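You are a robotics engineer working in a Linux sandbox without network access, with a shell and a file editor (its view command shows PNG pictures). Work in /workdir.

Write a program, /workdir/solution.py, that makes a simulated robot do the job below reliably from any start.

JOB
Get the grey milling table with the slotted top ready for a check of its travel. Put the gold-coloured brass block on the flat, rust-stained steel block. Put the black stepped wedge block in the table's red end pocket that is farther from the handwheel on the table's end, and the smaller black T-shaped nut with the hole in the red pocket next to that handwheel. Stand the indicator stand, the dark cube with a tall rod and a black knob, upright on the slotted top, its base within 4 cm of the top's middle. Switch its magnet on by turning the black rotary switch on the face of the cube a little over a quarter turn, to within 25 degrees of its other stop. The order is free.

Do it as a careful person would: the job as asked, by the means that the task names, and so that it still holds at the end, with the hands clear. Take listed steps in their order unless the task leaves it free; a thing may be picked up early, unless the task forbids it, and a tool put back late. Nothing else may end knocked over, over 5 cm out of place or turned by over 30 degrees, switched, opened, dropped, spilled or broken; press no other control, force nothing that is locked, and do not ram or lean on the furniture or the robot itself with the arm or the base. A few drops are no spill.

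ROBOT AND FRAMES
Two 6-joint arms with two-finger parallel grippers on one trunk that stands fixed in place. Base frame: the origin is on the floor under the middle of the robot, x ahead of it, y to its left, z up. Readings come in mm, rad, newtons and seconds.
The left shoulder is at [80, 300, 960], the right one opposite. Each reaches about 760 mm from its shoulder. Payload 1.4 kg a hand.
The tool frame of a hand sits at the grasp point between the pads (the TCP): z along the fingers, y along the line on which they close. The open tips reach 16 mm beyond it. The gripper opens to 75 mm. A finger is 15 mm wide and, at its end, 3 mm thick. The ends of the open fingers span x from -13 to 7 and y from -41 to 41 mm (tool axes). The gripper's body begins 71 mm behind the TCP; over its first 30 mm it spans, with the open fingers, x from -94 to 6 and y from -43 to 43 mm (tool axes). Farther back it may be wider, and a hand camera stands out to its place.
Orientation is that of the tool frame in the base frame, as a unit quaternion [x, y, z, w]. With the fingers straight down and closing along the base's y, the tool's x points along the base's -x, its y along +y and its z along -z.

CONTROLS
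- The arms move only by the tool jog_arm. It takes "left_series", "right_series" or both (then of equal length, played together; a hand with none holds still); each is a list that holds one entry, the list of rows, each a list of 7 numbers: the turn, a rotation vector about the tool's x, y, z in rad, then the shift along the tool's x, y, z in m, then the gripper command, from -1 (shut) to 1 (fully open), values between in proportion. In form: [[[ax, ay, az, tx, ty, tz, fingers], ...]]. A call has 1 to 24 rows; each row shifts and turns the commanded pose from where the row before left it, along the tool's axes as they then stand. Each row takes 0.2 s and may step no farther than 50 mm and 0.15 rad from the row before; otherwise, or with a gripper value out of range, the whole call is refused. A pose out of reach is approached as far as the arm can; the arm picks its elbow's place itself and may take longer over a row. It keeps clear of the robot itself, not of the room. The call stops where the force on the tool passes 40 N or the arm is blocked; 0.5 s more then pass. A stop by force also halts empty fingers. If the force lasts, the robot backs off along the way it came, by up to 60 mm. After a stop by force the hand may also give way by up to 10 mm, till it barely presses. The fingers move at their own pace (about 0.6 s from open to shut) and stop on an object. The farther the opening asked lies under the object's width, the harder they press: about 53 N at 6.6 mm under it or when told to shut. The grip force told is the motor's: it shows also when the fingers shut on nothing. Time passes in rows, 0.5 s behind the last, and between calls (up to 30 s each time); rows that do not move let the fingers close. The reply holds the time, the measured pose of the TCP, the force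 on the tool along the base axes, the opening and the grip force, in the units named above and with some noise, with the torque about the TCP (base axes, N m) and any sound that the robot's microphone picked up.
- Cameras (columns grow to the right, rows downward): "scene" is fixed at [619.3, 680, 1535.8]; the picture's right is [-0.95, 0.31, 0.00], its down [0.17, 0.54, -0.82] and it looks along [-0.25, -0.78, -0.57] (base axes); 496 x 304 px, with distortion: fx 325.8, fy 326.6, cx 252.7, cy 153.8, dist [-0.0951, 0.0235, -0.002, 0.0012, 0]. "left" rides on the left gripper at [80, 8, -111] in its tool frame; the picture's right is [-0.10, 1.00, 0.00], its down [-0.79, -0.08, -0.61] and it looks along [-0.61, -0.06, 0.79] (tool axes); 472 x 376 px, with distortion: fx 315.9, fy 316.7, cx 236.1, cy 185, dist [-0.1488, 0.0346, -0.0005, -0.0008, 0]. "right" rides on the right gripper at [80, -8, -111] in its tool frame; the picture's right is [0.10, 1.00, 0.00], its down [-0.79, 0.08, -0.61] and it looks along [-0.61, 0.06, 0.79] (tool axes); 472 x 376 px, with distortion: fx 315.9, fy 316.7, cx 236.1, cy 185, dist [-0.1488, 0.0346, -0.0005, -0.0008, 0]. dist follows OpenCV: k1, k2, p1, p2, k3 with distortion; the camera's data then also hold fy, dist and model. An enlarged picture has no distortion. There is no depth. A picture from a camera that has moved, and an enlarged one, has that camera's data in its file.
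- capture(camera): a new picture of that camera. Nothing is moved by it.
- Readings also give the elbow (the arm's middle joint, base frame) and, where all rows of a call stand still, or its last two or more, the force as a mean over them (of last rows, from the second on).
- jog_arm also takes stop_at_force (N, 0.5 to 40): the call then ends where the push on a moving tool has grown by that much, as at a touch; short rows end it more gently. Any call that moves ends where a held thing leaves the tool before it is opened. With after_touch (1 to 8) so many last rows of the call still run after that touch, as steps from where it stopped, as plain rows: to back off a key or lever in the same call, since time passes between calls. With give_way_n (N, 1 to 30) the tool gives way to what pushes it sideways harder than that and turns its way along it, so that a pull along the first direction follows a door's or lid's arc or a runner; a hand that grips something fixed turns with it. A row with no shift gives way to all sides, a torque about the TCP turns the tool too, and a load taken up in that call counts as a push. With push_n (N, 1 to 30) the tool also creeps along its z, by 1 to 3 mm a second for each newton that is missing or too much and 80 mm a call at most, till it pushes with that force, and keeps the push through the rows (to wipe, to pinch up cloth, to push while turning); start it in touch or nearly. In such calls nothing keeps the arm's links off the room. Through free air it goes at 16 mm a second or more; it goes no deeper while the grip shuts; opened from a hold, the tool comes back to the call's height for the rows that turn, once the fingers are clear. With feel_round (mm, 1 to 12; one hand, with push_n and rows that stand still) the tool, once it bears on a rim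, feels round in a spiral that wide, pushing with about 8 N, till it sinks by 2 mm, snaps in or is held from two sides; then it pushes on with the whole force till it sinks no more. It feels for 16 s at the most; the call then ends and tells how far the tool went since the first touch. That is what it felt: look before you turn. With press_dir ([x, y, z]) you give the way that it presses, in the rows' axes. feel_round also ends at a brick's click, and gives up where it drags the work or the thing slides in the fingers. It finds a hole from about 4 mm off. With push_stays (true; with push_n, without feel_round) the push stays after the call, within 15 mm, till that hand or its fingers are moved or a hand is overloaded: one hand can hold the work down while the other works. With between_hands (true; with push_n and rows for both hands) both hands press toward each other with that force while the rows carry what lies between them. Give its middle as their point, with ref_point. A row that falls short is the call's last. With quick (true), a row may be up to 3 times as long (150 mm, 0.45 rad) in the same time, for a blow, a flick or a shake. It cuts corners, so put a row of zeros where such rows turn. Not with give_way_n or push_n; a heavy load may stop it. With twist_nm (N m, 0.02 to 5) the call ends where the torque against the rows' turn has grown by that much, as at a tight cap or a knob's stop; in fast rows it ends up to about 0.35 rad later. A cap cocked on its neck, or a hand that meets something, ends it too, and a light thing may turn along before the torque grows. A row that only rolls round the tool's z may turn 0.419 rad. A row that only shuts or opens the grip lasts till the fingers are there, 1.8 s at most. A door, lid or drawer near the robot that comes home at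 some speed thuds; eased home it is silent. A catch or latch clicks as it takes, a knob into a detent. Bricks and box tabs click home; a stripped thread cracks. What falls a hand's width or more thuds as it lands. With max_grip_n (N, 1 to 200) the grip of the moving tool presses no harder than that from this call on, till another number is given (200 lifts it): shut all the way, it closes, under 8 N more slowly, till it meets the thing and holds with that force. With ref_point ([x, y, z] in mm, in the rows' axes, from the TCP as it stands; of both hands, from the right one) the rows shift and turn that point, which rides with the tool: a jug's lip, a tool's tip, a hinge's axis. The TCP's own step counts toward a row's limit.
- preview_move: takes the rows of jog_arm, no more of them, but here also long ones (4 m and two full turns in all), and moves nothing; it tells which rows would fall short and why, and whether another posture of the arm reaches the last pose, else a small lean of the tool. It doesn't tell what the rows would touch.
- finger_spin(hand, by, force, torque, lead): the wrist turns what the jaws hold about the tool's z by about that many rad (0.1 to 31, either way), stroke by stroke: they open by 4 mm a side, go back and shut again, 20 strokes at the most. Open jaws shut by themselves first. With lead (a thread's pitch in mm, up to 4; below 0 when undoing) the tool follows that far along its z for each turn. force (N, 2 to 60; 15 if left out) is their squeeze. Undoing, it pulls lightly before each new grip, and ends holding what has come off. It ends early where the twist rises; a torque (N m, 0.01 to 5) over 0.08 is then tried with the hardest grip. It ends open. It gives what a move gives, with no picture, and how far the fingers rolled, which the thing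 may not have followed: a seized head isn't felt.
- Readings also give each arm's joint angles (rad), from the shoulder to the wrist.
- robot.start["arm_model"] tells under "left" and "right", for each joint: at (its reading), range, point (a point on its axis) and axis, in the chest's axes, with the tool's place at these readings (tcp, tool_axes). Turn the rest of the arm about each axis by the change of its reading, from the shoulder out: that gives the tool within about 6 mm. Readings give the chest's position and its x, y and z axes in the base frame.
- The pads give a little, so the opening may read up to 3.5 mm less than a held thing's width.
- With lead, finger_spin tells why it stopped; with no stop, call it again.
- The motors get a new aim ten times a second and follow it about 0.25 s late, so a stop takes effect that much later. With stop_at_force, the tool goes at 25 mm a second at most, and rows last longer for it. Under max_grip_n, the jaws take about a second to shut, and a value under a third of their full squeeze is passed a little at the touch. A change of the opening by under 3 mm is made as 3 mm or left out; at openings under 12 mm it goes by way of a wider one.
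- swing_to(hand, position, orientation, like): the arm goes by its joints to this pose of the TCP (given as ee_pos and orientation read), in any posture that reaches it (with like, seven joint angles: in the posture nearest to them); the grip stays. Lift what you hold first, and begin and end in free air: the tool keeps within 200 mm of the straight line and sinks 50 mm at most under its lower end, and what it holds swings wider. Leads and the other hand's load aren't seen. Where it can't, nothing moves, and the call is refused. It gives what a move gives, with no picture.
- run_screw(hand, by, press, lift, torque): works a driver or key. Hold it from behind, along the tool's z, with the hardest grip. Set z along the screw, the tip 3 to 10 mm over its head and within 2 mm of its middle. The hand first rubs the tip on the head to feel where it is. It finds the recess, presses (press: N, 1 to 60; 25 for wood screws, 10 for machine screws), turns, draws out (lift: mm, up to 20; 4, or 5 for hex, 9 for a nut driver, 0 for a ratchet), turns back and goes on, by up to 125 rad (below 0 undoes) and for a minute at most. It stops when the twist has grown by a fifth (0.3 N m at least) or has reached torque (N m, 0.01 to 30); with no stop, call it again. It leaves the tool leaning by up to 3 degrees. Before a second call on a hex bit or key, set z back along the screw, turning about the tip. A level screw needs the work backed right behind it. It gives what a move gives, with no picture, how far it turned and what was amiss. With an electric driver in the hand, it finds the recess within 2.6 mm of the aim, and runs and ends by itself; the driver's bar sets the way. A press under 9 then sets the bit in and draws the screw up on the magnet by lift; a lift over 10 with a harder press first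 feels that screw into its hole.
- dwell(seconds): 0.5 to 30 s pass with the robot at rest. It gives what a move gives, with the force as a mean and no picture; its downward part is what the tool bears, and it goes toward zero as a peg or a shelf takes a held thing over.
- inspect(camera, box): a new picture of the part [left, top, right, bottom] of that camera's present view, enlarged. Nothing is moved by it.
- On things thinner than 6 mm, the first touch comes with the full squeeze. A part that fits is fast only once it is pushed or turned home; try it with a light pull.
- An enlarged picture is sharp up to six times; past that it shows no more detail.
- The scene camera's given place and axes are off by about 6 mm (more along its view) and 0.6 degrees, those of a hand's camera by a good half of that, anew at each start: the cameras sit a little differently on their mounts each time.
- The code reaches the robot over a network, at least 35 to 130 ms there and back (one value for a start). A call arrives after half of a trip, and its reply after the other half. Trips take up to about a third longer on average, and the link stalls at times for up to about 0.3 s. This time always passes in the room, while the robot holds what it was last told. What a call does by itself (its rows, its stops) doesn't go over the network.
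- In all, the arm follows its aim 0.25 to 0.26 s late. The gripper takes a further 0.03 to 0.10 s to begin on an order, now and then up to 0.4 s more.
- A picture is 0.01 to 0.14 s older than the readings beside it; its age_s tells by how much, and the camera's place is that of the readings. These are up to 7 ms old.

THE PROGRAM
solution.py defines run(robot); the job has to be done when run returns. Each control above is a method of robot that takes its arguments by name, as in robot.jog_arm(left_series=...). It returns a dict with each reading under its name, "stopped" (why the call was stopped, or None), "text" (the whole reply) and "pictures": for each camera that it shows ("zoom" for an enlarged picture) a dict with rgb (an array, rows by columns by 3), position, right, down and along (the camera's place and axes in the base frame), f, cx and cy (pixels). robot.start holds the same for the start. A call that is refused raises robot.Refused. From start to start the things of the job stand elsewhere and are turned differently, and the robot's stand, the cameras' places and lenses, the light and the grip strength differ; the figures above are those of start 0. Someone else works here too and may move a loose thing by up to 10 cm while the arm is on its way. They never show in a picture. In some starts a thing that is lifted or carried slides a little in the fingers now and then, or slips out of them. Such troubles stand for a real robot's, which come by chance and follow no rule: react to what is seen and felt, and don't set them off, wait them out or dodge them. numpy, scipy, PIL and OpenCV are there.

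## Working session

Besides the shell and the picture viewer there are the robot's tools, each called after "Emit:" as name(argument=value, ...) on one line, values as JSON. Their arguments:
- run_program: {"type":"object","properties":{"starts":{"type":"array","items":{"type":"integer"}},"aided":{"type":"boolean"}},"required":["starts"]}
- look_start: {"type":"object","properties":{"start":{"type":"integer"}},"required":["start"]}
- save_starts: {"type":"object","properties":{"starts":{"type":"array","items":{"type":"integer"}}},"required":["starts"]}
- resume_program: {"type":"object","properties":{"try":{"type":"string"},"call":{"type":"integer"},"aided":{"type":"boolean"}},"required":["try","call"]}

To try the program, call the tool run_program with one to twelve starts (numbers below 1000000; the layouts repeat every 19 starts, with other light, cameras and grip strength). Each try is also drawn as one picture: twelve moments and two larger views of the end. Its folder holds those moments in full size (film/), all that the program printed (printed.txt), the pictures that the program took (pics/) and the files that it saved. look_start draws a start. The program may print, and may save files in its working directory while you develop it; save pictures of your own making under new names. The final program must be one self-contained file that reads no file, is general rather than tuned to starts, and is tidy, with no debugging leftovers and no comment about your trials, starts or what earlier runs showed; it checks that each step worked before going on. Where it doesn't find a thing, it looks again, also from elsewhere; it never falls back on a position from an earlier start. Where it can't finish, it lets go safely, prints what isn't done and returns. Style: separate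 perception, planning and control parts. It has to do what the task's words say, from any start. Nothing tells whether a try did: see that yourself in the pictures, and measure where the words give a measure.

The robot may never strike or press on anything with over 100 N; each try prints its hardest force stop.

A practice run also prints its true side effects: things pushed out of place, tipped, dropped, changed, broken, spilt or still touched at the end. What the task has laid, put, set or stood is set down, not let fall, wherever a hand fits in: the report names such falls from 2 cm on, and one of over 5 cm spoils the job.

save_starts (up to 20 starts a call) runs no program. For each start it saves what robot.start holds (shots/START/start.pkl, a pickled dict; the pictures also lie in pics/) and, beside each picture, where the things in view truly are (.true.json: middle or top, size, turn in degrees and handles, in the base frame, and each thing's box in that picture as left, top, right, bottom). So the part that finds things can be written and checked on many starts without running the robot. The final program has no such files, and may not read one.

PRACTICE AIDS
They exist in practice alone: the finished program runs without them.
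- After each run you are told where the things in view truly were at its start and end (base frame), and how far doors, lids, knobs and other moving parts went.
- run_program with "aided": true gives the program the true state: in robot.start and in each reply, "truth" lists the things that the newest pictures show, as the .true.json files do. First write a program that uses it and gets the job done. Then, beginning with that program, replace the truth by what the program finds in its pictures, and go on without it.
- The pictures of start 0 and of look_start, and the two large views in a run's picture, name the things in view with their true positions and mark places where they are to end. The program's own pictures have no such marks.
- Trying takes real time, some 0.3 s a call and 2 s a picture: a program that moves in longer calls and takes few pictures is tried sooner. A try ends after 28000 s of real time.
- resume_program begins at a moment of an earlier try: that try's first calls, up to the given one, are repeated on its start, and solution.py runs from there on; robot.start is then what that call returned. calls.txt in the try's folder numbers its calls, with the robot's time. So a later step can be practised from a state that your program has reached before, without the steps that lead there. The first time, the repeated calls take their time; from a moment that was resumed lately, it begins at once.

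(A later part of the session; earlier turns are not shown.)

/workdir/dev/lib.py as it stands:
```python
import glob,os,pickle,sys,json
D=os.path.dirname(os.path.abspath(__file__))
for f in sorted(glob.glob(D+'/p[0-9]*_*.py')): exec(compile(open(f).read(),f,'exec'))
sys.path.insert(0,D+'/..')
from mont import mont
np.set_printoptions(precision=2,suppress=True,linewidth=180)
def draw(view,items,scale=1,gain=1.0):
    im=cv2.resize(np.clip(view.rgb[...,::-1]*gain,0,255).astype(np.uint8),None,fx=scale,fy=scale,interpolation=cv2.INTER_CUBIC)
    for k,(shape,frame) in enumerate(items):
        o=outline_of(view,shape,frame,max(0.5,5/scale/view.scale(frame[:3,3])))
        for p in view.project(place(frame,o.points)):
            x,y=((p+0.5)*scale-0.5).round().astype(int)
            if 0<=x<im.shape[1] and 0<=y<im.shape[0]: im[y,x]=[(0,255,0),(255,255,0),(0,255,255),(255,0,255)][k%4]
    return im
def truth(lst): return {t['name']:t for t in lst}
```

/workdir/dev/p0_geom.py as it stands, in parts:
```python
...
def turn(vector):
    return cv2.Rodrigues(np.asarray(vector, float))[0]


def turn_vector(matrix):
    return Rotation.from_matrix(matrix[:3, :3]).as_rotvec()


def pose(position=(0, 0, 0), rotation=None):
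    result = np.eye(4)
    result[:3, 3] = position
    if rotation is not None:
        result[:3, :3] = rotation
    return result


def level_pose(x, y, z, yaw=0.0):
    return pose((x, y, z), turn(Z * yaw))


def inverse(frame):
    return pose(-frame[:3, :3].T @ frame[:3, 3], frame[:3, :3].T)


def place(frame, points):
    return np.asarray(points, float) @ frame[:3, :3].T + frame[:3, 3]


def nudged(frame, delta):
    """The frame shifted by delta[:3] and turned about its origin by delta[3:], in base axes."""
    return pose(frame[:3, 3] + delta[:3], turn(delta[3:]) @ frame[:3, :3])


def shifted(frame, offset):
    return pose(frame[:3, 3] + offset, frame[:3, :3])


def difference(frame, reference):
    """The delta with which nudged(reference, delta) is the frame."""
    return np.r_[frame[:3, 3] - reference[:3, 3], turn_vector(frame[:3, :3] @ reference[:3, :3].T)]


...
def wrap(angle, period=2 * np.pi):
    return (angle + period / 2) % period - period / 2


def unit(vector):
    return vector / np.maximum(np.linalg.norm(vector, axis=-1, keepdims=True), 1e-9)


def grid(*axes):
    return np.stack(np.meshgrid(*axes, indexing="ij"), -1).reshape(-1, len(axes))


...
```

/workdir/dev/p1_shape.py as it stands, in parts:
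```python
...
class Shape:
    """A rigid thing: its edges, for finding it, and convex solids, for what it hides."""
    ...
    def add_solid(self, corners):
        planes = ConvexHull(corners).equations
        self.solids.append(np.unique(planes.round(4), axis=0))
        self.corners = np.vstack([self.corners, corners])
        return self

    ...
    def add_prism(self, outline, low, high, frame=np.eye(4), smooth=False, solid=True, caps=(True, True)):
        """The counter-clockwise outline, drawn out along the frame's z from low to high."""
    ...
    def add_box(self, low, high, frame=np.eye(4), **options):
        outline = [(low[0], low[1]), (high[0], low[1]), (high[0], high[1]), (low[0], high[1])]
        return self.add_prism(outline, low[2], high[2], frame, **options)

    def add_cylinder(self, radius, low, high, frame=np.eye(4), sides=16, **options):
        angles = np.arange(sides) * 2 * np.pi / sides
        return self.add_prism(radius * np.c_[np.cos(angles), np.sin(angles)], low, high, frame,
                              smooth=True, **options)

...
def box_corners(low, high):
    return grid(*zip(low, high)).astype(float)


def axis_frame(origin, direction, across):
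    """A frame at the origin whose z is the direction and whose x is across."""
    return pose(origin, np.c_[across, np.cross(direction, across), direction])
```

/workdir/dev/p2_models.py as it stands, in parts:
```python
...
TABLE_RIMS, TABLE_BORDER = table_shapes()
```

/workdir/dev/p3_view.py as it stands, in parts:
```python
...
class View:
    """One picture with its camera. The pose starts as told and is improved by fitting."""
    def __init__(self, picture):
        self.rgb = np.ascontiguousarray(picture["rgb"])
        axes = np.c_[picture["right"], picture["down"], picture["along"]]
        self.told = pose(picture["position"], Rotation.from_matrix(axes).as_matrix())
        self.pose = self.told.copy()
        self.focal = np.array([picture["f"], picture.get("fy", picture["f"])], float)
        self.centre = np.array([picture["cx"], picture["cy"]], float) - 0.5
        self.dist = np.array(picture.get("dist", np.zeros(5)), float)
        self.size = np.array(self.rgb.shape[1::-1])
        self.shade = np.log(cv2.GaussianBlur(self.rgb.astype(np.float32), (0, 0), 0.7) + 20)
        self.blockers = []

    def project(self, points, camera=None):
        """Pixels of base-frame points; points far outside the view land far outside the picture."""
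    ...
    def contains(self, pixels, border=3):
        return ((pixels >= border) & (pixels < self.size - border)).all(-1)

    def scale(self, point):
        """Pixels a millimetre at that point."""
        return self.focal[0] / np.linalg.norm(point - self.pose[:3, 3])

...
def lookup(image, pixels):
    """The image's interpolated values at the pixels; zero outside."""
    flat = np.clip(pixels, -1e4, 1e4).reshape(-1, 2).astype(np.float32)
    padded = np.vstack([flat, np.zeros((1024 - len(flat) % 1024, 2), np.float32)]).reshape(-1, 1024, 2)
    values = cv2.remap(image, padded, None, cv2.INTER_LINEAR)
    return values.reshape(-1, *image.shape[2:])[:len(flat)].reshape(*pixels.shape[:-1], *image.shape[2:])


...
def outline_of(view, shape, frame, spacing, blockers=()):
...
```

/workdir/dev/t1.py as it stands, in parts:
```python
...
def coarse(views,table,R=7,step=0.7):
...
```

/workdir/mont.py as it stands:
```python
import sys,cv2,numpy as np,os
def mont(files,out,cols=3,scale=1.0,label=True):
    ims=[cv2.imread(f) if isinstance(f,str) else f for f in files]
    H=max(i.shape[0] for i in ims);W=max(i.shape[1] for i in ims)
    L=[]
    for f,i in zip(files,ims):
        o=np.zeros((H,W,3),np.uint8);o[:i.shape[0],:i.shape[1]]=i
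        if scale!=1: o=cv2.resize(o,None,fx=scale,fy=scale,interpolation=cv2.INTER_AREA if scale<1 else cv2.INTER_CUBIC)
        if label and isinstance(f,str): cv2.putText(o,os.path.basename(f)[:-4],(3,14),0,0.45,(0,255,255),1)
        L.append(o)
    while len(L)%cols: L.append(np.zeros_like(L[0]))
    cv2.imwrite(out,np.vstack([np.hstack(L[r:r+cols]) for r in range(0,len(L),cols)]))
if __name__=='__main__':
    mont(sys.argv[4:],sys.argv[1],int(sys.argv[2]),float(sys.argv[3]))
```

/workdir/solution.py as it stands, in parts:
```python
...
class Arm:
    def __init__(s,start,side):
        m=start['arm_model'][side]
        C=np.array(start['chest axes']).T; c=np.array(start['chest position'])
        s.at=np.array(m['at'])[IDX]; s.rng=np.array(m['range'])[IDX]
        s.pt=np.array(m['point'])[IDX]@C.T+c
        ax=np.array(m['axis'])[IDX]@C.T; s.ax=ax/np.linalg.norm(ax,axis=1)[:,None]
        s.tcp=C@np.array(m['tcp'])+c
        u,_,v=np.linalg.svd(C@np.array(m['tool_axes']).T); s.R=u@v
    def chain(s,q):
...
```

```bash
cd /workdir/dev; python3 - <<'E'
s=open('p3_view.py').read()
s=s.replace("""        self.shade = np.log(cv2.GaussianBlur(self.rgb.astype(np.float32), (0, 0), 0.7) + 20)
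""","""        self.smooth = cv2.GaussianBlur(self.rgb.astype(np.float32), (0, 0), 0.7)
""")
open('p3_view.py','w').write(s)
E
cat > p4_fit.py <<'E'


RIM_COLOUR = np.array([-0.5, 1.5, 0.0], np.float32)


def edge_strength(kind, slopes, outer):
    """How much the relative colour slopes across an edge look like that kind of edge."""
    if kind == "rim":
        return np.maximum(-slopes @ RIM_COLOUR, 0)
    size = np.sqrt((slopes * slopes).mean(-1))
    if kind == "dark":
        return np.where(outer, np.maximum(np.maximum(slopes[..., 0], slopes[..., 1]), 0), size)
    return size


@dataclass
class Target:
    """A shape in a view. Both poses are functions of the fitted parameters."""
    view: View
    shape: Shape
    frame: object
    camera: object
    kind: str = "any"
    clear: float = 0.03       # the strength from which an edge counts as seen
    blockers: list = field(default_factory=list)


def match_edges(target, parameters, width):
    """For each visible edge point: the best edge of the picture within width pixels across it."""
    view, frame = target.view, target.frame(parameters)
    view.pose = target.camera(parameters)
    spacing = np.clip(4 / view.scale(frame[:3, 3]), 1.0, 4.0)
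    outline = outline_of(view, target.shape, frame, spacing, target.blockers)
    pixels, normals = view.project(place(frame, outline.points)), outline.normals
    steps = np.arange(-width - 2, width + 3)
    taps = (pixels[:, None, None] + steps[:, None, None] * normals[:, None, None]
            + np.arange(-2, 3)[:, None] * (normals[:, ::-1] * [1, -1])[:, None, None])
    colours = lookup(view.smooth, np.clip(taps, 0, view.size - 1)).mean(2)
    slopes = (colours[:, 2:] - colours[:, :-2]) / 2 / (colours.mean((1, 2))[:, None, None] + 20)
    strength = edge_strength(target.kind, slopes, outline.outer[:, None])
    before, at, after = strength[:, :-2], strength[:, 1:-1], strength[:, 2:]
    steps = steps[2:-2]
    merit = at / (at + target.clear) * np.exp(-0.5 * (steps / width) ** 2) * ((at >= before) & (at > after))
    best = (np.arange(len(merit)), merit.argmax(1))
    before, at, after = before[best], at[best], after[best]
    offset = steps[best[1]] + np.clip(0.5 * (before - after) / np.minimum(before - 2 * at + after, -1e-6), -1, 1)
    weight = at ** 2 / (at ** 2 + target.clear ** 2) * (merit[best] > 0)
    return outline.points, normals, pixels + offset[:, None] * normals, weight


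@dataclass
class Fit:
    parameters: np.ndarray
    covariance: np.ndarray
    support: list     # for each target, the share of its visible edges that the picture bears out
    counts: list      # for each target, the number of its visible edge points


EDGE_NOISE = 1.5      # pixels; generous, because neighbouring edge points err alike


def fit_edges(targets, prior, start=None, widths=(8, 5, 3, 2)):
    """Robust least squares on edge distances. The prior has mean zero and that covariance."""
    prior = np.diag(np.square(prior)) if np.ndim(prior) == 1 else prior
    firmness, probe = np.linalg.inv(prior), np.diag(np.sqrt(np.diag(prior)) * 1e-3)
    parameters = np.zeros(len(prior)) if start is None else np.array(start, float)

    def distances(values):
        return np.concatenate([((t.view.project(place(t.frame(values), points), t.camera(values)) - found)
                                * normals).sum(1) for t, (points, normals, found, _) in zip(targets, matches)])

    for width in widths:
        matches = [match_edges(target, parameters, width) for target in targets]
        strength = np.concatenate([match[3] for match in matches])
        errors = distances(parameters)
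        slopes = np.stack([(distances(parameters + step) - errors) / step.sum() for step in probe], 1)
        change = np.zeros(len(prior))
        for tolerance in np.geomspace(width, max(width / 4, 0.6), 6):
            weights = strength / (1 + ((errors + slopes @ change) / tolerance) ** 2) ** 2 / EDGE_NOISE ** 2
            normal = slopes.T @ (slopes * weights[:, None]) + firmness
            change = -np.linalg.solve(normal, slopes.T @ (weights * errors) + firmness @ parameters)
        parameters = parameters + change
    counts = [len(match[3]) for match in matches]
    borne = np.split(strength / (1 + (distances(parameters) / 1.2) ** 4), np.cumsum(counts)[:-1])
    for target in targets:
        target.view.pose = target.camera(parameters)
    return Fit(parameters, np.linalg.inv(normal), [part.sum() / max(len(part), 1) for part in borne], counts)
E
cat >> p2_models.py <<'E'

SIDEWAYS = axis_frame((0, 0, 0), -Y, X)   # outlines in x and z, drawn out along y
LENGTHWAYS = axis_frame((0, 0, 0), X, Y)  # outlines in y and z, drawn out along x

# Each loose thing has its frame in the middle of its underside.
BRASS_SHAPE = Shape().add_box((-12.5, -25, 0), (12.5, 25, 25))
STEEL_SHAPE = Shape().add_box((-35, -25, 0), (35, 25, 20))


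def wedge_shape():
    """Six steps that rise toward -x."""
    shape, outline = Shape(), [(-16, 0)]
    for step in range(6):
        x = 16 - step * 32 / 6
        outline += [(x, 5 * step), (x, 5 * step + 5)]
        shape.add_solid(box_corners((-16, -12.5, 5 * step), (x, 12.5, 5 * step + 5)))
    return shape.add_prism([*outline, (-16, 30)], -12.5, 12.5, SIDEWAYS, solid=False)


def nut_shape():
    half = [(9, 0), (9, 7), (5.8, 7), (5.8, 14)]
    shape = Shape().add_prism([*half, *[(-y, z) for y, z in half[::-1]]], -11, 11, LENGTHWAYS, solid=False)
    shape.add_solid(box_corners((-11, -9, 0), (11, 9, 7)))
    return shape.add_solid(box_corners((-11, -5.8, 7), (11, 5.8, 14)))


WEDGE_SHAPE, NUT_SHAPE = wedge_shape(), nut_shape()

# The stand's switch is on its -y face and its clamp knob points to +x.
STAND_HEIGHT, ROD_RADIUS = 225.0, 6.0
SWITCH_PIVOT = np.array([0.0, -30.0, 26.0])


def stand_shape():
    shape = Shape().add_box((-24, -30, 0), (24, 30, 55))
    shape.add_cylinder(ROD_RADIUS, 58, STAND_HEIGHT, caps=(False, True))
    shape.add_cylinder(10.5, 122, 142)
    shape.add_cylinder(18, 24, 34, axis_frame((0, 2, 132), X, Y))
    return shape


STAND_SHAPE = stand_shape()
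E
cat > t2.py <<'E'
from lib import *
from t1 import truth
NAMES={'brass block':(BRASS_SHAPE,977),'step block':(WEDGE_SHAPE,977),'T-slot nut':(NUT_SHAPE,977),'steel block':(STEEL_SHAPE,880),'magnetic indicator stand':(STAND_SHAPE,880)}
def tpose(th,n): t=th[n]; return level_pose(*t['centre'][:2],NAMES[n][1],t['yaw']*DEG)
def load(n):
    L=pickle.load(open(f'../runs/005_start{n}/log.pkl','rb')); d=pickle.load(open(f'../runs/005_start{n}/cam.pkl','rb'))
    th=truth(L['start']['truth']); c=(np.array(th['left red pocket']['top'])+th['right red pocket']['top'])/2+[0,2,16]
    V={k:View(p) for k,p in L.items() if k!='start'}
    told=V['table0'].told; cam=lambda p:nudged(told,p[:6])
    T=[Target(V[k],TABLE_RIMS,lambda p:pose(c),cam,'rim',0.05) for k in ('table0','table1','table2','pocketL','pocketR')]
    f=fit_edges(T,np.r_[20,20,20,.05,.05,.05],d)
    for v in V.values(): v.pose=cam(f.parameters)
    return V,th,pose(c),f
def crop(im,v,X,scale,h):
    c=(v.project(np.array([X]))[0]*scale).astype(int); im=cv2.copyMakeBorder(im,h,h,h,h,0); return im[c[1]:c[1]+2*h,c[0]:c[0]+2*h]
if __name__=='__main__':
    ims=[]
    for name in ('step block','T-slot nut','brass block'):
      for n in (9,15,16,12,14):
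        V,th,table,f=load(n); v=V[name]
        if name=='step block': print(f.parameters,np.round(f.support,2))
        F=tpose(th,name); im=draw(v,[(NAMES[name][0],F)],3,1.6)
        ims.append(crop(im,v,th[name]['centre'],3,150))
    mont(ims,'../v/a.png',5)
E
time python3 t2.py
```

```text
[ 5.77  8.93  1.51 -0.01  0.01 -0.  ] [0.93 0.9  0.92 0.84 0.91]
[ 2.9  -3.84  8.99  0.    0.    0.  ] [0.97 0.94 0.91 0.87 0.96]
[ 4.72 -0.08  3.38 -0.01 -0.    0.  ] [0.98 0.93 0.92 0.89 0.98]
[  2.98   3.3  -10.06  -0.    -0.     0.02] [0.95 0.91 0.89 0.88 0.97]
[ 2.16  5.23  8.75 -0.01 -0.    0.01] [0.96 0.92 0.9  0.87 0.96]
real	0m5.256s
user	0m4.156s
sys	0m1.288s
```

View /workdir/v/a.png

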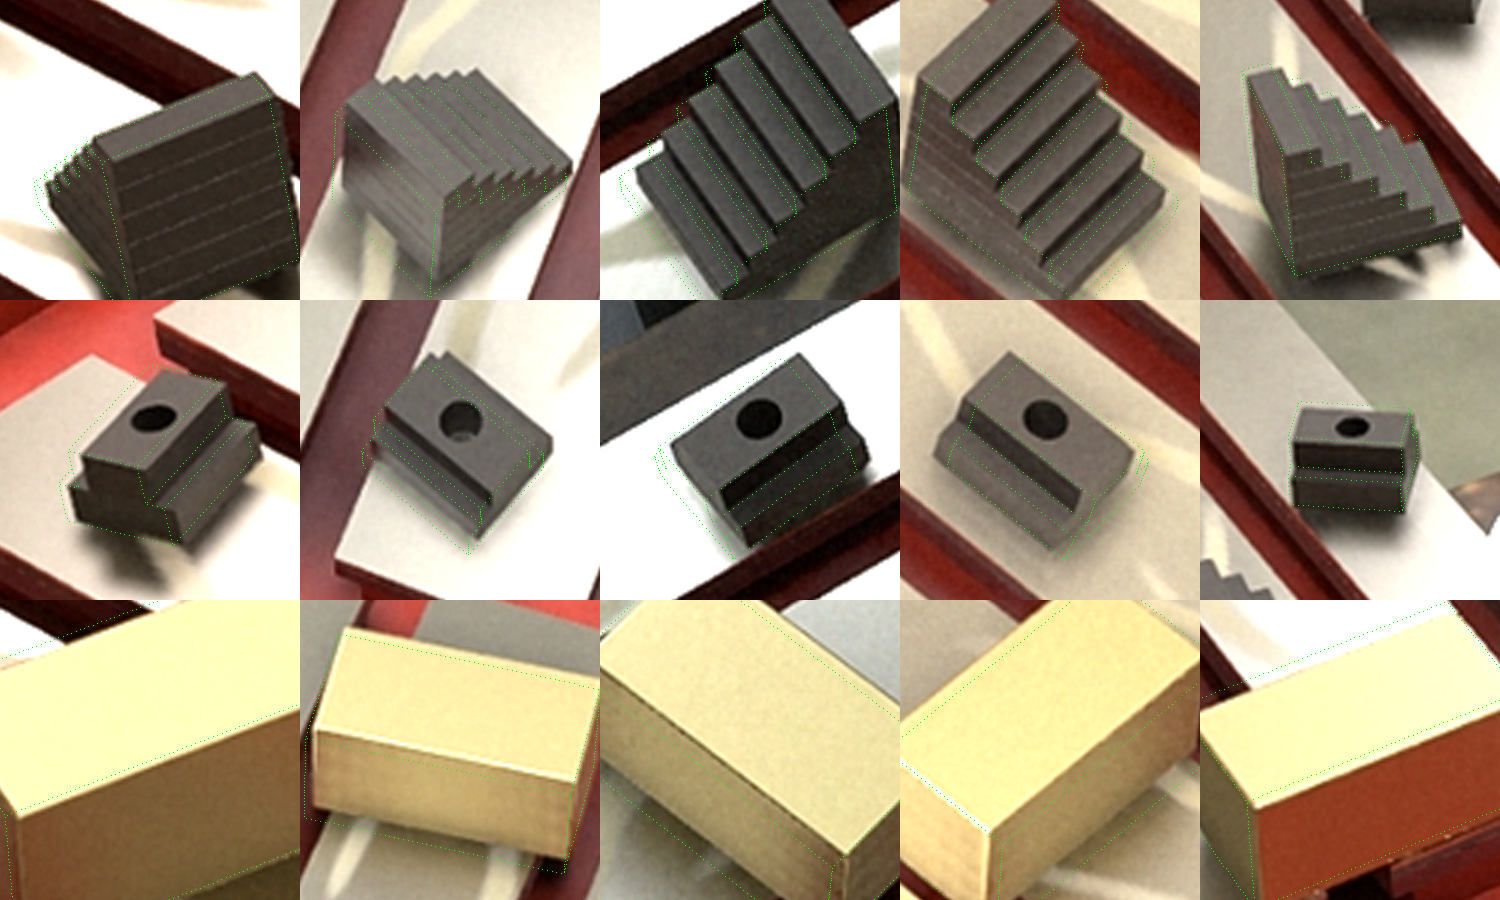

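```bash
cd /workdir/dev; sed -i 's/x = 16 - step \* 32 \/ 6/x = 16 - 5 * step/' p2_models.py; cat > t3.py <<'E'
from t2 import *
def ortho(v,F,o,a,b,ra,rb,res=6,gain=2.0):
    A,B=np.meshgrid(np.arange(*ra,1/res),np.arange(rb[1],rb[0],-1/res))
    P=np.array(o)+A[...,None]*a+B[...,None]*b
    im=np.clip(lookup(v.rgb,v.project(place(F,P)))[...,::-1]*gain,0,255).astype(np.uint8); im=np.ascontiguousarray(im)
    for x in range(int(np.ceil(ra[0]/10))*10,ra[1],10):
        for y in range(int(np.ceil(rb[0]/10))*10,rb[1],10): cv2.circle(im,(int((x-ra[0])*res),int((rb[1]-y)*res)),1,(0,255,255) if x and y else (0,0,255),-1)
    return im
if __name__=='__main__':
  ims=[];ims2=[]
  for n in (9,15,16,12,14):
    V,th,table,f=load(n); v=V['standlo']; F=tpose(th,'magnetic indicator stand')
    im=draw(v,[(STAND_SHAPE,F)],2,2.0); ims.append(crop(im,v,F[:3,3]+[0,0,40],2,150))
    v=V['standhi']; im=draw(v,[(STAND_SHAPE,F)],2,2.0); ims2.append(crop(im,v,F[:3,3]+[0,0,130],2,150))
  ims3=[]
  for n,y in ((15,-30),(12,-30),(14,-30),(12,-42),(14,-42)):
    V,th,table,f=load(n); v=V['standlo']; F=tpose(th,'magnetic indicator stand')
    ims3.append(ortho(v,F,(0,y,0),X,Z,(-30,30),(-2,58),5))
  mont(ims+ims2+ims3,'../v/a.png',5)
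E
python3 t3.py
```

```text
(no output)
```

View /workdir/v/a.png

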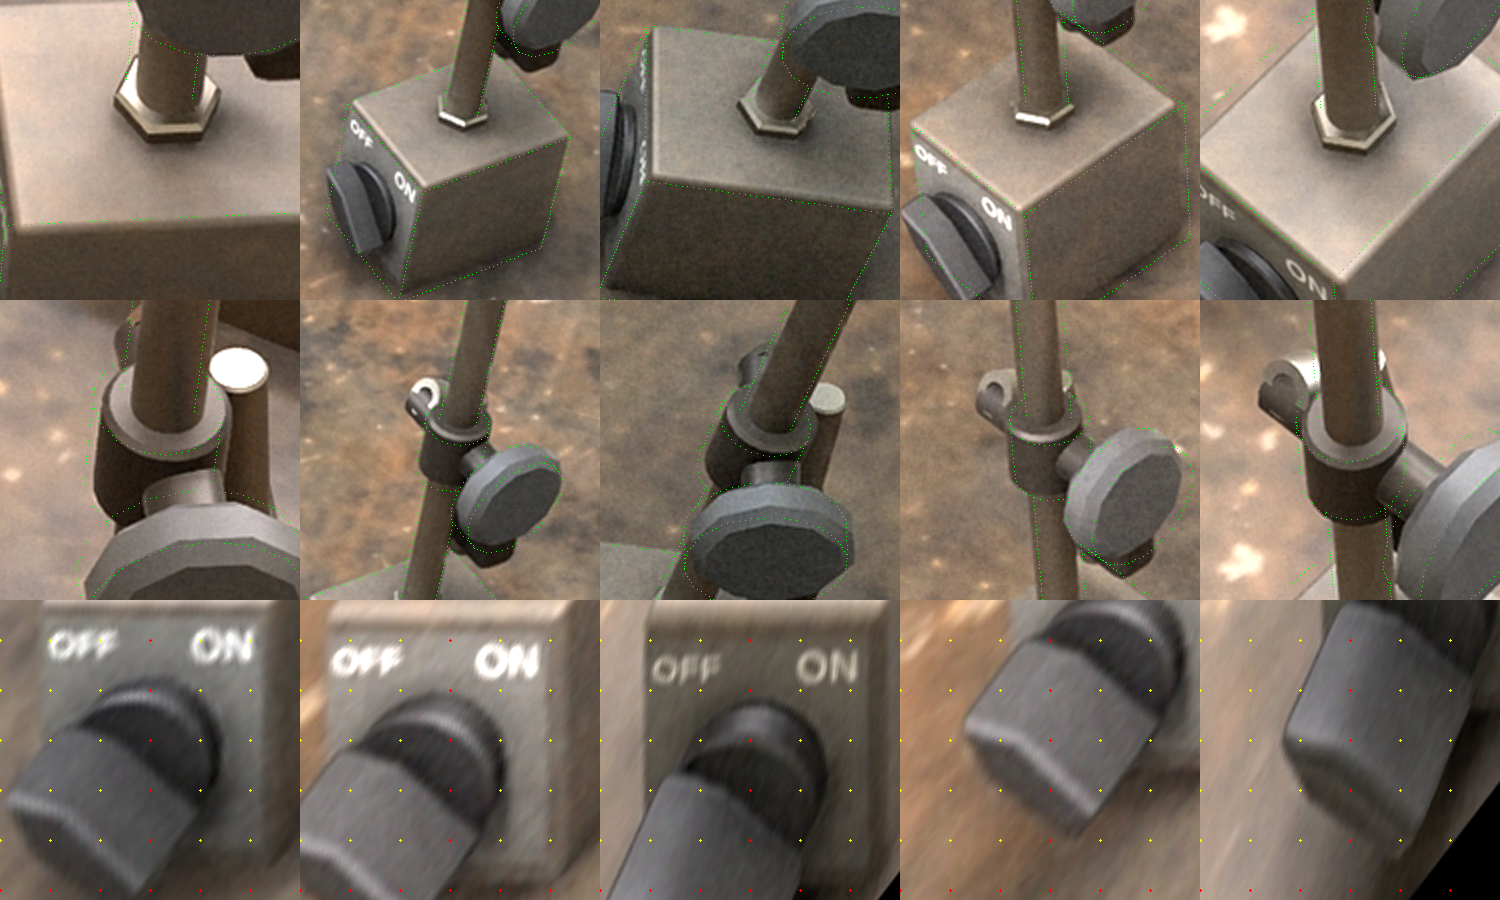

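```bash
cd /workdir/dev; cat > t4.py <<'E'
from t3 import *
import t1
log=pickle.load(open('../runs/004_start0/log.pkl','rb')); table=pose((528.6,-122,977))
def read(r,side): return pose(r[side+'_ee_pos'],Rotation.from_quat(r[side+'_orientation']).as_matrix())
Vs=[View(z['pictures']['zoom']) for r,c,z in log]
told=Vs[0].told; cam=lambda p:nudged(told,p[:6])
d=t1.coarse.__globals__; 
for v in Vs: v.shade=np.log(v.smooth+20)
d=t1.coarse(Vs[2:8],table,1.5,0.15)
f=fit_edges([Target(v,TABLE_RIMS,lambda p:table,cam,'rim',0.05) for v in Vs[2:]],np.r_[6,6,6,.01,.01,.01],d); print(f.parameters,f.support)
for v in Vs: v.pose=cam(f.parameters)
def true_tool(i):
    r,c,z=log[i]; v=View(c['pictures']['right']); v.shade=np.log(v.smooth+20); d=t1.coarse([v],table)
    f=fit_edges([Target(v,TABLE_RIMS,lambda p:table,lambda p:nudged(v.told,p),'rim',0.05)],np.r_[8,8,8,.1,.1,.1],d,(12,8,5,3,2))
    T=read(r,'right'); return v,v.pose@inverse(v.told)@T
ims=[]
v,T=true_tool(7); print(inverse(T)@v.pose)
ims.append(ortho(v,T,(0,37.5,0),X,Z,(-90,30),(-90,30),4,2.5))
ims.append(ortho(v,T,(0,-37.5,0),X,Z,(-90,30),(-90,30),4,2.5))
ims.append(ortho(v,T,(0,0,0),Y,Z,(-60,60),(-90,30),4,2.5))
v,T=true_tool(9); ims.append(ortho(Vs[9],T,(0,22,0),X,Z,(-90,30),(-90,30),4,2.0))
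v,T=true_tool(7); ims.append(ortho(Vs[7],T,(0,0,0),X,Z,(-130,110),(-210,30),2,2.0))
v,T=true_tool(4); ims.append(ortho(Vs[4],T,(0,0,0),Y,Z,(-120,120),(-210,30),2,2.0))
mont(ims,'../v/a.png',3)
E
python3 t4.py
```

```text
[-9.78  2.95 -9.    0.    0.01  0.  ] [np.float64(0.9264707217040951), np.float64(0.8371759041352281), np.float64(0.9493970165520721), np.float64(0.942328385647207), np.float64(0.947337177416126), np.float64(0.9516810364431969), np.float64(0.9752266687181315), np.float64(0.9760745048589623)]
[[   0.1    -0.79   -0.61   80.03]
 [   1.      0.08    0.06   -7.67]
 [   0.     -0.61    0.79 -111.92]
 [   0.      0.      0.      1.  ]]
```

View /workdir/v/a.png

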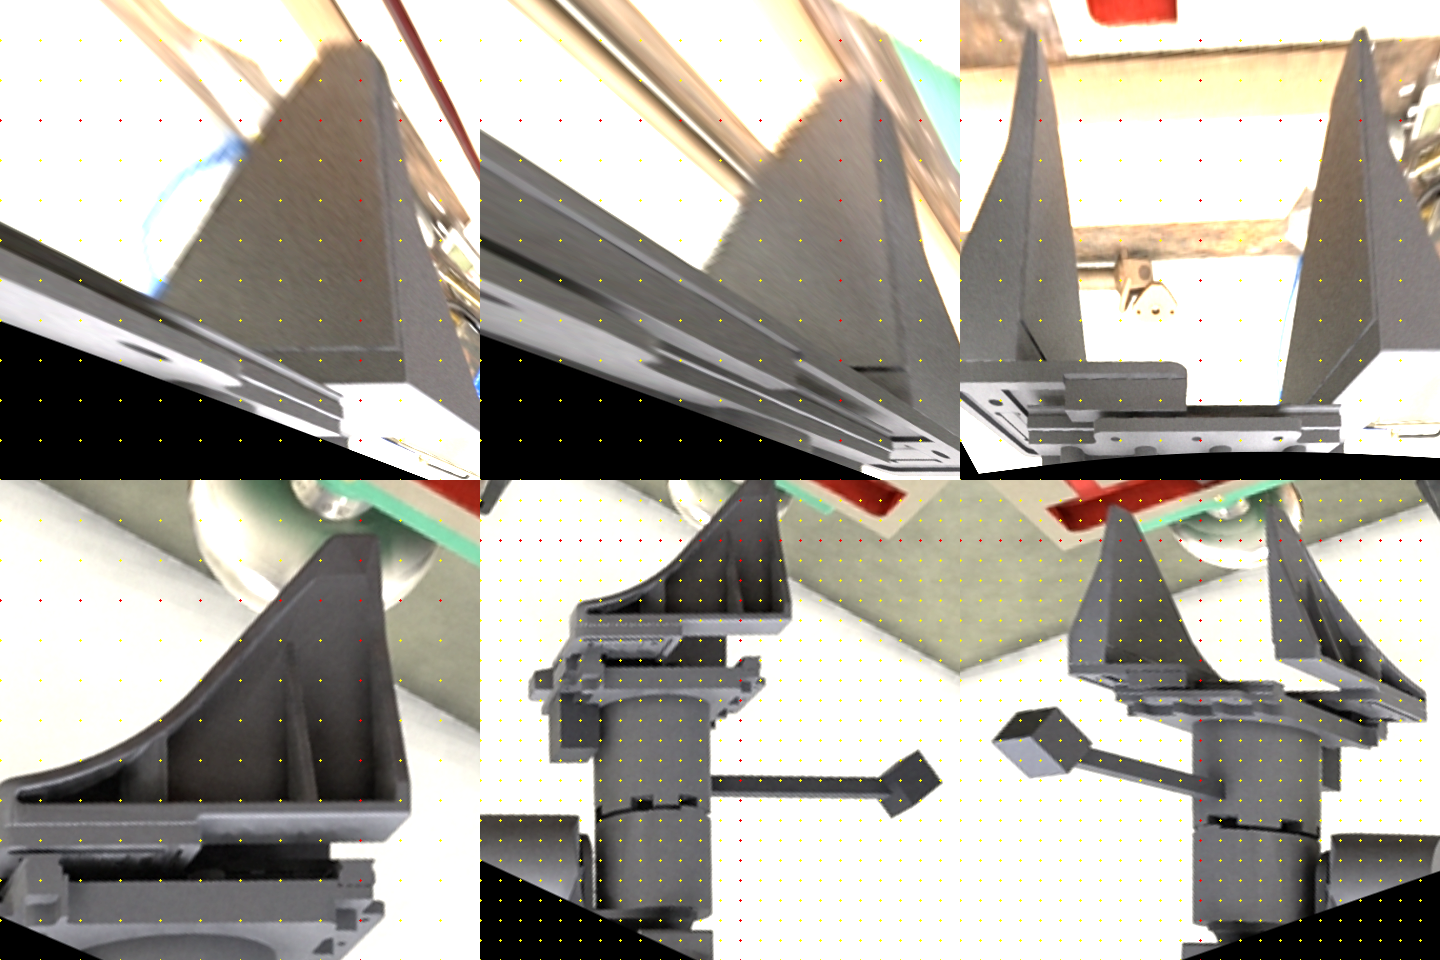

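```bash
cd /workdir/dev; cat > p5_arm.py <<'E'


# ---------------------------------------------------------------- planning: the arm

JOINTS = [0, 1, 3, 4, 5, 6]     # the third of the seven readings belongs to no joint
STRAIGHT = np.array([0, 0, np.pi / 2, 0, np.pi / 2, 0])    # upper arm up, the rest pointing ahead


def rotate_about(axis, angles):
    cross = np.cross(np.eye(3), axis)
    return (np.eye(3) + np.sin(angles)[..., None, None] * cross
            + (1 - np.cos(angles))[..., None, None] * (cross @ cross))


class Arm:
    """Kinematics of one arm. All methods take single values or stacks of them."""

    def __init__(self, start, side):
        self.side = side
        model = start["arm_model"][side]
        chest = pose(start["chest position"], np.transpose(start["chest axes"]))
        self.limits = np.array(model["range"])[JOINTS]
        self.at = np.array(model["at"])[JOINTS]
        self.points = place(chest, np.array(model["point"])[JOINTS])
        self.axes = unit(np.array(model["axis"])[JOINTS] @ chest[:3, :3].T)
        self.tool = chest @ pose(model["tcp"], Rotation.from_matrix(np.transpose(model["tool_axes"])).as_matrix())
        self.tool, self.points, self.axes = self.chain(STRAIGHT)
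        self.at = STRAIGHT
        self.base = self.points[0]
        self.wrist = np.array([self.points[4, 0], *self.points[5, 1:]])
        self.wrist_in_tool = place(inverse(self.tool), self.wrist)
        self.senses = np.sign([self.axes[0, 2], 1, 1, 1, self.axes[4, 2], self.axes[5, 0]])

    def chain(self, joints):
        """The tool's pose, and each joint's point and axis."""
        joints = np.asarray(joints, float)
        rotation = np.broadcast_to(np.eye(3), (*joints.shape[:-1], 3, 3))
        offset = np.zeros((*joints.shape[:-1], 3))
        points, axes = [], []
        for i, (point, axis) in enumerate(zip(self.points, self.axes)):
            points.append(rotation @ point + offset)
            axes.append(rotation @ axis)
            rotation = rotation @ rotate_about(axis, joints[..., i] - self.at[i])
            offset = points[-1] - rotation @ point
        tool = np.zeros((*joints.shape[:-1], 4, 4))
        tool[..., :3, :3] = rotation @ self.tool[:3, :3]
        tool[..., :3, 3] = rotation @ self.tool[:3, 3] + offset
        tool[..., 3, 3] = 1
        return tool, np.stack(points, -2), np.stack(axes, -2)

    def forward(self, joints):
        return self.chain(joints)[0]

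    def solve(self, tool):
        """Elbow-up joint angles for the pose, and the room (rad) left to the nearest joint limit."""
        x_axis, z_axis = tool[..., :3, 0], tool[..., :3, 2]
        wrist = tool[..., :3, :3] @ self.wrist_in_tool + tool[..., :3, 3] - self.base
        swing = np.arctan2(wrist[..., 1], wrist[..., 0])
        outward = np.stack([np.cos(swing), np.sin(swing), 0 * swing], -1)
        pitch = np.arctan2(-z_axis[..., 2], (z_axis * outward).sum(-1))
        bend = np.arcsin(np.clip((z_axis * np.cross(Z, outward)).sum(-1), -1, 1))
        below = -np.sin(pitch)[..., None] * outward - np.cos(pitch)[..., None] * Z
        roll = np.arctan2((np.cross(below, x_axis) * z_axis).sum(-1), (below * x_axis).sum(-1))
        shoulder, elbow, knuckle = ((point - self.base) @ [1, 0, 1j] for point in self.points[1:4])
        goal = ((wrist * outward).sum(-1) + 1j * wrist[..., 2] - shoulder
                - (self.wrist[0] - self.points[3, 0]) * np.exp(-1j * pitch))
        upper, fore = elbow - shoulder, knuckle - elbow
        cosine = (abs(goal) ** 2 - abs(upper) ** 2 - abs(fore) ** 2) / (2 * abs(upper) * abs(fore))
        flex = np.arccos(np.clip(cosine, -1, 1))
        lean = np.angle(upper) - np.angle(goal / (abs(upper) + abs(fore) * np.exp(-1j * flex)))
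        fold = flex - np.angle(upper / fore)
        joints = STRAIGHT + self.senses * np.stack([swing, wrap(lean), fold, pitch - wrap(lean) - fold, bend, roll], -1)
        room = np.minimum(joints - self.limits[:, 0], self.limits[:, 1] - joints).min(-1)
        return joints, np.minimum(room, np.where(cosine < 1, 0.5 * (flex - 0.15), 1 - cosine))


def tool_axes(heading, tilt, roll=0.0):
    """The fingers lean by tilt from straight down toward the heading; the camera trails them."""
    return turn(Z * heading) @ turn(-Y * tilt) @ np.diag([-1.0, 1.0, -1.0]) @ turn(Z * roll)


# ---------------------------------------------------------------- planning: clearance

FULL_OPENING = 75.0
# Cuts through a finger: the tool's z, its least and greatest x, and its thickness.
FINGER_CUTS = np.array([[16, -7.5, 3.5, 3.0], [-8, -25, 6, 7.0], [-58, -62, 10, 26.0]])


def finger_balls():
    """Balls (x, y from the pad, z, radius) that fill a finger."""
    balls, z = [], 14.5
    while z > -58:
        low, high, thick = (np.interp(-z, -FINGER_CUTS[:, 0], FINGER_CUTS[:, i]) for i in (1, 2, 3))
        radius = thick / 2
        count = int((high - low - thick) / max(1.5 * radius, 5)) + 2
        balls += [(x, radius, z, radius) for x in np.linspace(low + radius, high - radius, count)]
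        z -= max(1.3 * radius, 4)
    return np.array([*balls, *[(x, 16, -62, 12) for x in (-78, -58, -38, -18, 0)]])


FINGER_BALLS = finger_balls()
BODY_BALLS = np.array([*[(x, y, -82, 14) for x, y in grid(np.linspace(-82, -6, 5), (-31, -10, 10, 31))],
                       *[(-44, 0, z, 32) for z in (-110, -135, -160)], (-82, 0, -108, 20),
                       *[(x, 0, -120, 9) for x in np.arange(-5, 70, 12)], (86, 0, -120, 25)])


def hand_balls(opening):
    fingers = FINGER_BALLS + [0, opening / 2, 0, 0]
    return np.vstack([fingers, fingers * [1, -1, 1, 1], BODY_BALLS])


def arm_balls(arm, joints):
    """Balls round the forearm and the wrist motors, in the base frame."""
    _, points, axes = arm.chain(joints)
    motor = axes[..., 4, :] * arm.senses[4]
    centres = [points[..., 2, :] + part * (points[..., 3, :] - points[..., 2, :]) for part in np.linspace(0, 1, 7)]
    centres += [points[..., 4, :] + reach * motor for reach in (-35, 0, 25)]
    centres.append((points[..., 3, :] + points[..., 4, :]) / 2)
    return np.stack(centres, -2), np.array([45.0] * 7 + [38.0] * 4)


@dataclass
class Block:
    """A box that is in the way."""
    frame: np.ndarray
    low: tuple
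    high: tuple
    margin: float = 0.0

    def distance(self, points):
        beyond = (np.abs(place(inverse(self.frame), points) - np.add(self.low, self.high) / 2)
                  - np.subtract(self.high, self.low) / 2)
        outside = np.sqrt(np.square(np.maximum(beyond, 0)).sum(-1))
        return outside + np.minimum(beyond.max(-1), 0) - self.margin


def clearance(arm, joints, balls, blocks):
    """The least gap between the blocks and the arm with these tool-frame balls, for each posture."""
    tool = arm.forward(joints)
    links, link_radii = arm_balls(arm, joints)
    centres = np.concatenate([balls[:, :3] @ np.swapaxes(tool[..., :3, :3], -1, -2) + tool[..., None, :3, 3],
                              links], -2)
    radii = np.r_[balls[:, 3], link_radii]
    return np.min([(block.distance(centres) - radii).min(-1) for block in blocks], 0)


def furniture(table):
    """The milling table with its wheels and screws, and the bench under it."""
    bench = -TABLE_HEIGHT
    return [Block(table, (-85, -225, bench), (85, 225, 0)),
            Block(table, (-150, -215, bench - 60), (900, 1200, bench), 3),
            Block(table, (-135, -130, bench), (135, 135, -42), 4),
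            Block(table, (-115, -60, bench), (-80, 65, -17), 6),
            Block(table, (-185, -45, -112), (-110, 60, -22), 8),
            Block(table, (-240, 20, -95), (-170, 55, -62), 8),
            Block(table, (-55, -245, -50), (55, -220, -3), 3),
            Block(table, (-45, -300, -68), (45, -262, 22), 8),
            Block(table, (0, -360, -65), (35, -290, -35), 8)]
E
cat > t5.py <<'E'
from lib import *
s=pickle.load(open('../shots/0/start.pkl','rb'))
rng=np.random.default_rng(0)
for side in ('left','right'):
    a=Arm(s,side); q=rng.uniform(a.limits[:,0],a.limits[:,1],(2000,6)); q[:,0]*=0.4; q[:,1]=np.abs(q[:,1])*0.7;q[:,2]*=0.6
    T=a.forward(q); q2,room=a.solve(T); e=np.abs(q2-q).max(1)
    T2=a.forward(q2); ok=room>0
    print(side,ok.mean(),np.percentile(e[ok],[50,90,99]),np.percentile(np.linalg.norm((T2-T)[ok,:3,3],axis=1),[50,99]),a.wrist_in_tool,a.senses)
print(len(hand_balls(75)))
E
python3 t5.py
cat > x_base.py <<'E'


import pickle
np.set_printoptions(precision=2,suppress=True,linewidth=170)
def read(r,side): return pose(r[side+'_ee_pos'],Rotation.from_quat(r[side+'_orientation']).as_matrix())
def rows_for(T0,path,g):
    rows=[]
    for T in path:
        d=inverse(T0)@T; rows.append([*map(float,turn_vector(d)),*map(float,d[:3,3]/1000),g]); T0=T
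    return rows
class Mover:
    def __init__(s,robot,side):
        s.robot=robot;s.side=side;s.arm=Arm(robot.start,side);s.T=read(robot.start,side);s.g=1
    def play(s,path,**k):
        for i in range(0,len(path),24):
            r=s.robot.jog_arm(**{s.side+'_series':[rows_for(s.T,path[i:i+24],s.g)]},**k); s.T=path[i:i+24][-1]
            if r['stopped']: print('STOP',r['stopped']); s.T=read(r,s.side); break
        s.r=r; return r
    def line(s,T,step=35,ang=0.12,**k):
        d=difference(T,s.T); n=int(max(1,np.ceil(np.linalg.norm(d[:3])/step),np.ceil(np.linalg.norm(d[3:])/ang)))
        return s.play([nudged(s.T,d*(i+1)/n) for i in range(n)],**k)
    def joint(s,T):
        q0=s.arm.solve(s.T)[0];q1=s.arm.solve(T)[0]; n=int(np.ceil(np.abs(q1-q0).sum()/0.13))+1
        P=list(s.arm.forward(np.linspace(q0,q1,n+1)[1:]))
        return s.play(P[:-1]+[T])
def table_of(th): return pose((np.array(th['left red pocket']['top'])+th['right red pocket']['top'])/2+[0,2,16])
def zoom(robot,P,h):
    v=View(robot.start['pictures']['scene']); cx,cy=v.project(np.array([P]))[0]; w=h*496/304
    cx=min(max(cx,w),496-w);cy=min(max(cy,h),304-h)
    return robot.inspect(camera='scene',box=[int(cx-w),int(cy-h),int(cx+w),int(cy+h)])['pictures']['zoom']
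E
cat > e3.py <<'E'
def run(robot):
    s=robot.start; th={t['name']:t for t in s['truth']}; table=table_of(th); log=[]
    st=th['magnetic indicator stand']
    blocks=furniture(table)+[Block(table,(-85,-200,0),(85,200,32)),Block(level_pose(*st['centre'][:2],880),(-45,-45,0),(45,45,225),20)]
    rng=np.random.default_rng(1); balls=hand_balls(75)
    M={k:Mover(robot,k) for k in ('left','right')}
    park={k:pose((270,y,1060),tool_axes(np.sign(y)*0.3,25*DEG)) for k,y in (('left',380),('right',-380))}
    for k,m in M.items():
        m.line(pose((m.T[0,3]-25,m.T[1,3],1000),tool_axes(0,15*DEG))); m.joint(park[k])
    for side,m in M.items():
        v=View(s['pictures'][side]); mount=inverse(read(s,side))@v.told; done=0
        while done<22:
            T=pose(table[:3,3]+rng.uniform((-220,-250,50),(80,260,190)),tool_axes(rng.uniform(-80,80)*DEG,rng.uniform(10,70)*DEG,rng.uniform(-80,80)*DEG))
            q,room=m.arm.solve(T)
            if room<0.08: continue
            v.pose=T@mount
            ends=np.array([place(table,[(x,y,0) for x in np.linspace(-70,70,8)]) for y in (-196,192)])
            pix=v.project(ends); ok=v.contains(pix,25)&(pix[...,1]<150)
            if ok.sum(1).max()<7: continue
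            pix=v.project(place(table,np.c_[grid((-51,0,51),np.linspace(-170,170,10)),np.zeros(30)]))
            if (v.contains(pix,10)&(pix[:,1]<200)).sum()<12: continue
            if clearance(m.arm,np.linspace(m.arm.solve(m.T)[0],q,25),balls,blocks).min()<22: continue
            r=m.joint(T); c=robot.capture(camera=side); log.append((side,T,r,c['pictures'][side])); done+=1
        for k in range(200):
            via=shifted(park[side],rng.uniform(-1,1,3)*[100,200,100]*(k>0)); qs=[m.arm.solve(t) for t in (m.T,via,park[side])]
            if qs[1][1]>0.05 and min(clearance(m.arm,np.linspace(a[0],b[0],25),balls,blocks).min() for a,b in zip(qs,qs[1:]))>20: break
        m.joint(via); m.joint(park[side])
    pickle.dump((s,log),open('log.pkl','wb'))
E
cat > mk.sh <<'E'
#!/bin/bash
cd /workdir/dev; cat p[0-5]_*.py x_base.py $1 > ../solution.py
E
chmod +x mk.sh; ./mk.sh e3.py
```

```text
left 0.819 [0.  0.  0.4] [0.04 0.07] [ -44.01   -0.02 -166.3 ] [-1.  1.  1.  1.  1. -1.]
right 0.827 [0.   0.   0.39] [0.07 0.11] [ -43.99   -0.1  -166.33] [ 1.  1.  1.  1. -1.  1.]
152
```

Emit:
run_program(starts=[19,15], aided=true)

```text
start 19: the program ran to its end; ended at 293 s after 117 calls; force stops 0; side effects: none; picture: runs/006_start19/film.png
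truly, at the start (base frame, mm): brass block middle [500.0, -30.0, 990.0], turned -90.0 degrees; steel block middle [430.0, 170.0, 890.0], turned -90.0 degrees; step block middle [500.0, -130.0, 992.0], turned -88.0 degrees; left red pocket top [529.0, 70.0, 961.0], turned -90.0 degrees; T-slot nut middle [500.0, -220.0, 984.0], turned -90.0 degrees; right red pocket top [528.0, -318.0, 961.0], turned -90.0 degrees; magnetic indicator stand middle [550.0, 230.0, 992.0], turned -90.0 degrees; slotted table top top [529.0, -128.0, 977.0], turned -90.0 degrees; front handwheel middle [361.0, -114.0, 911.0], turned to -1.4 degrees (shut 0.0, open 360.0); front handwheel grip middle [318.0, -84.0, 898.0], turned to -0.3 degrees (shut 0.0, open 360.0); end handwheel middle [528.0, -403.0, 954.0], turned to 0.4 degrees (shut 0.0, open 360.0); cross slide table middle [507.0, -120.0, 905.0], turned -90.0 degrees; stand arm middle [563.0, 234.0, 985.0], turned to -0.0 degrees (shut 0.0, open 360.0); stand clamp middle [550.0, 230.0, 1012.0], slid to -0.0 (shut -10.0, open 75.0); slotted table middle [529.0, -137.0, 960.0], slid to -0.0 (shut -95.0, open 115.0); saddle middle [528.0, -120.0, 931.0], slid to -0.0 (shut -25.0, open 75.0)
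truly, at the end (base frame, mm): brass block middle [500.0, -30.0, 990.0], turned -90.0 degrees; steel block middle [430.0, 170.0, 890.0], turned -90.0 degrees; step block middle [500.0, -130.0, 992.0], turned -88.0 degrees; left red pocket top [529.0, 70.0, 961.0], turned -90.0 degrees; T-slot nut middle [500.0, -220.0, 984.0], turned -90.0 degrees; right red pocket top [528.0, -318.0, 961.0], turned -90.0 degrees; magnetic indicator stand middle [550.0, 230.0, 992.0], turned -90.0 degrees; slotted table top top [529.0, -128.0, 977.0], turned -90.0 degrees; end handwheel middle [528.0, -403.0, 954.0], turned to 0.4 degrees (shut 0.0, open 360.0); right wing screw middle [427.0, -166.0, 946.0], turned to 0.0 degrees (shut 0.0, open 180.0); front handwheel middle [361.0, -114.0, 911.0], turned to -1.4 degrees (shut 0.0, open 360.0); end handwheel grip middle [546.0, -447.0, 927.0], turned to -0.0 degrees (shut 0.0, open 360.0); stand clamp middle [550.0, 230.0, 1012.0], slid to -0.0 (shut -10.0, open 75.0); front handwheel grip middle [318.0, -84.0, 898.0], turned to -0.3 degrees (shut 0.0, open 360.0); stand arm middle [563.0, 234.0, 985.0], turned to -0.0 degrees (shut 0.0, open 360.0); clamp knob middle [552.0, 201.0, 1012.0], turned to 180.0 degrees (shut 0.0, open 180.0)
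truly, parts that move: front handwheel turns from 0 (shut) to 360 (open) degrees: -1.4 at the start, -1.4 to -1.4 on the way, -1.4 at the end; front handwheel grip turns from 0 (shut) to 360 (open) degrees: -0.3 at the start, -0.3 to -0.3 on the way, -0.3 at the end; end handwheel turns from 0 (shut) to 360 (open) degrees: 0.4 at the start, 0.4 to 0.4 on the way, 0.4 at the end; stand arm turns from 0 (shut) to 360 (open) degrees: -0 at the start, -0 to -0 on the way, -0 at the end; stand clamp slides from -10 (shut) to 75 (open) mm: -0 at the start, -0 to -0 on the way, -0 at the end; slotted table slides from -95 (shut) to 115 (open) mm: -0 at the start, -0 to -0 on the way, -0 at the end; saddle slides from -25 (shut) to 75 (open) mm: -0 at the start, -0 to -0 on the way, -0 at the end; clamp knob turns from 0 (shut) to 180 (open) degrees: 180 at the start, 180 to 180 on the way, 180 at the end

start 15: the program ran to its end; ended at 297 s after 119 calls; force stops 0; side effects: none; picture: runs/006_start15/film.png
truly, at the start (base frame, mm): brass block middle [503.0, 52.0, 990.0], turned 96.0 degrees; steel block middle [485.0, 272.0, 890.0], turned 166.0 degrees; step block middle [555.0, -69.0, 992.0], turned 62.0 degrees; left red pocket top [529.0, 120.0, 961.0], turned -90.0 degrees; T-slot nut middle [547.0, -231.0, 984.0], turned 161.0 degrees; right red pocket top [529.0, -268.0, 961.0], turned -90.0 degrees; magnetic indicator stand middle [591.0, 382.0, 992.0], turned -43.0 degrees; slotted table top top [529.0, -78.0, 977.0], turned -90.0 degrees; magnet switch middle [567.0, 355.0, 906.0], turned to 0.0 degrees (shut 0.0, open 100.0); right wing screw middle [428.0, -116.0, 946.0], turned to 0.0 degrees (shut 0.0, open 180.0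); end handwheel middle [529.0, -353.0, 954.0], turned to 0.4 degrees (shut 0.0, open 360.0); front handwheel middle [361.0, -64.0, 911.0], turned to -1.8 degrees (shut 0.0, open 360.0); end handwheel grip middle [546.0, -397.0, 927.0], turned to -0.0 degrees (shut 0.0, open 360.0); front handwheel grip middle [318.0, -34.0, 898.0], turned to -0.4 degrees (shut 0.0, open 360.0); cross slide table middle [507.0, -70.0, 905.0], turned -90.0 degrees; slotted table middle [529.0, -87.0, 960.0], slid to -0.0 (shut -95.0, open 115.0)
truly, at the end (base frame, mm): brass block middle [503.0, 52.0, 990.0], turned 96.0 degrees; steel block middle [485.0, 272.0, 890.0], turned 166.0 degrees; step block middle [555.0, -69.0, 992.0], turned 62.0 degrees; left red pocket top [529.0, 120.0, 961.0], turned -90.0 degrees; T-slot nut middle [547.0, -231.0, 984.0], turned 161.0 degrees; right red pocket top [529.0, -268.0, 961.0], turned -90.0 degrees; magnetic indicator stand middle [591.0, 382.0, 992.0], turned -43.0 degrees; slotted table top top [529.0, -78.0, 977.0], turned -90.0 degrees; magnet switch middle [567.0, 355.0, 906.0], turned to 0.0 degrees (shut 0.0, open 100.0); end handwheel middle [529.0, -353.0, 954.0], turned to 0.4 degrees (shut 0.0, open 360.0); end handwheel grip middle [546.0, -397.0, 927.0], turned to -0.0 degrees (shut 0.0, open 360.0); stand clamp middle [591.0, 382.0, 1012.0], slid to -0.0 (shut -10.0, open 75.0); right wing screw middle [428.0, -116.0, 946.0], turned to 0.0 degrees (shut 0.0, open 180.0); stand arm middle [597.0, 394.0, 985.0], turned to -0.0 degrees (shut 0.0, open 360.0); clamp knob middle [614.0, 364.0, 1012.0], turned to 180.0 degrees (shut 0.0, open 180.0); front handwheel middle [361.0, -64.0, 911.0], turned to -1.8 degrees (shut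 0.0, open 360.0)
truly, parts that move: magnet switch turns from 0 (shut) to 100 (open) degrees: 0 at the start, 0 to 0 on the way, 0 at the end; right wing screw turns from 0 (shut) to 180 (open) degrees: 0 at the start, 0 to 0 on the way, 0 at the end; end handwheel turns from 0 (shut) to 360 (open) degrees: 0.4 at the start, 0.4 to 0.4 on the way, 0.4 at the end; front handwheel turns from 0 (shut) to 360 (open) degrees: -1.8 at the start, -1.8 to -1.8 on the way, -1.8 at the end; end handwheel grip turns from 0 (shut) to 360 (open) degrees: -0 at the start, -0 to -0 on the way, -0 at the end; front handwheel grip turns from 0 (shut) to 360 (open) degrees: -0.4 at the start, -0.4 to -0.4 on the way, -0.4 at the end; slotted table slides from -95 (shut) to 115 (open) mm: -0 at the start, -0 to -0 on the way, -0 at the end; stand clamp slides from -10 (shut) to 75 (open) mm: -0 at the start, -0 to -0 on the way, -0 at the end
```

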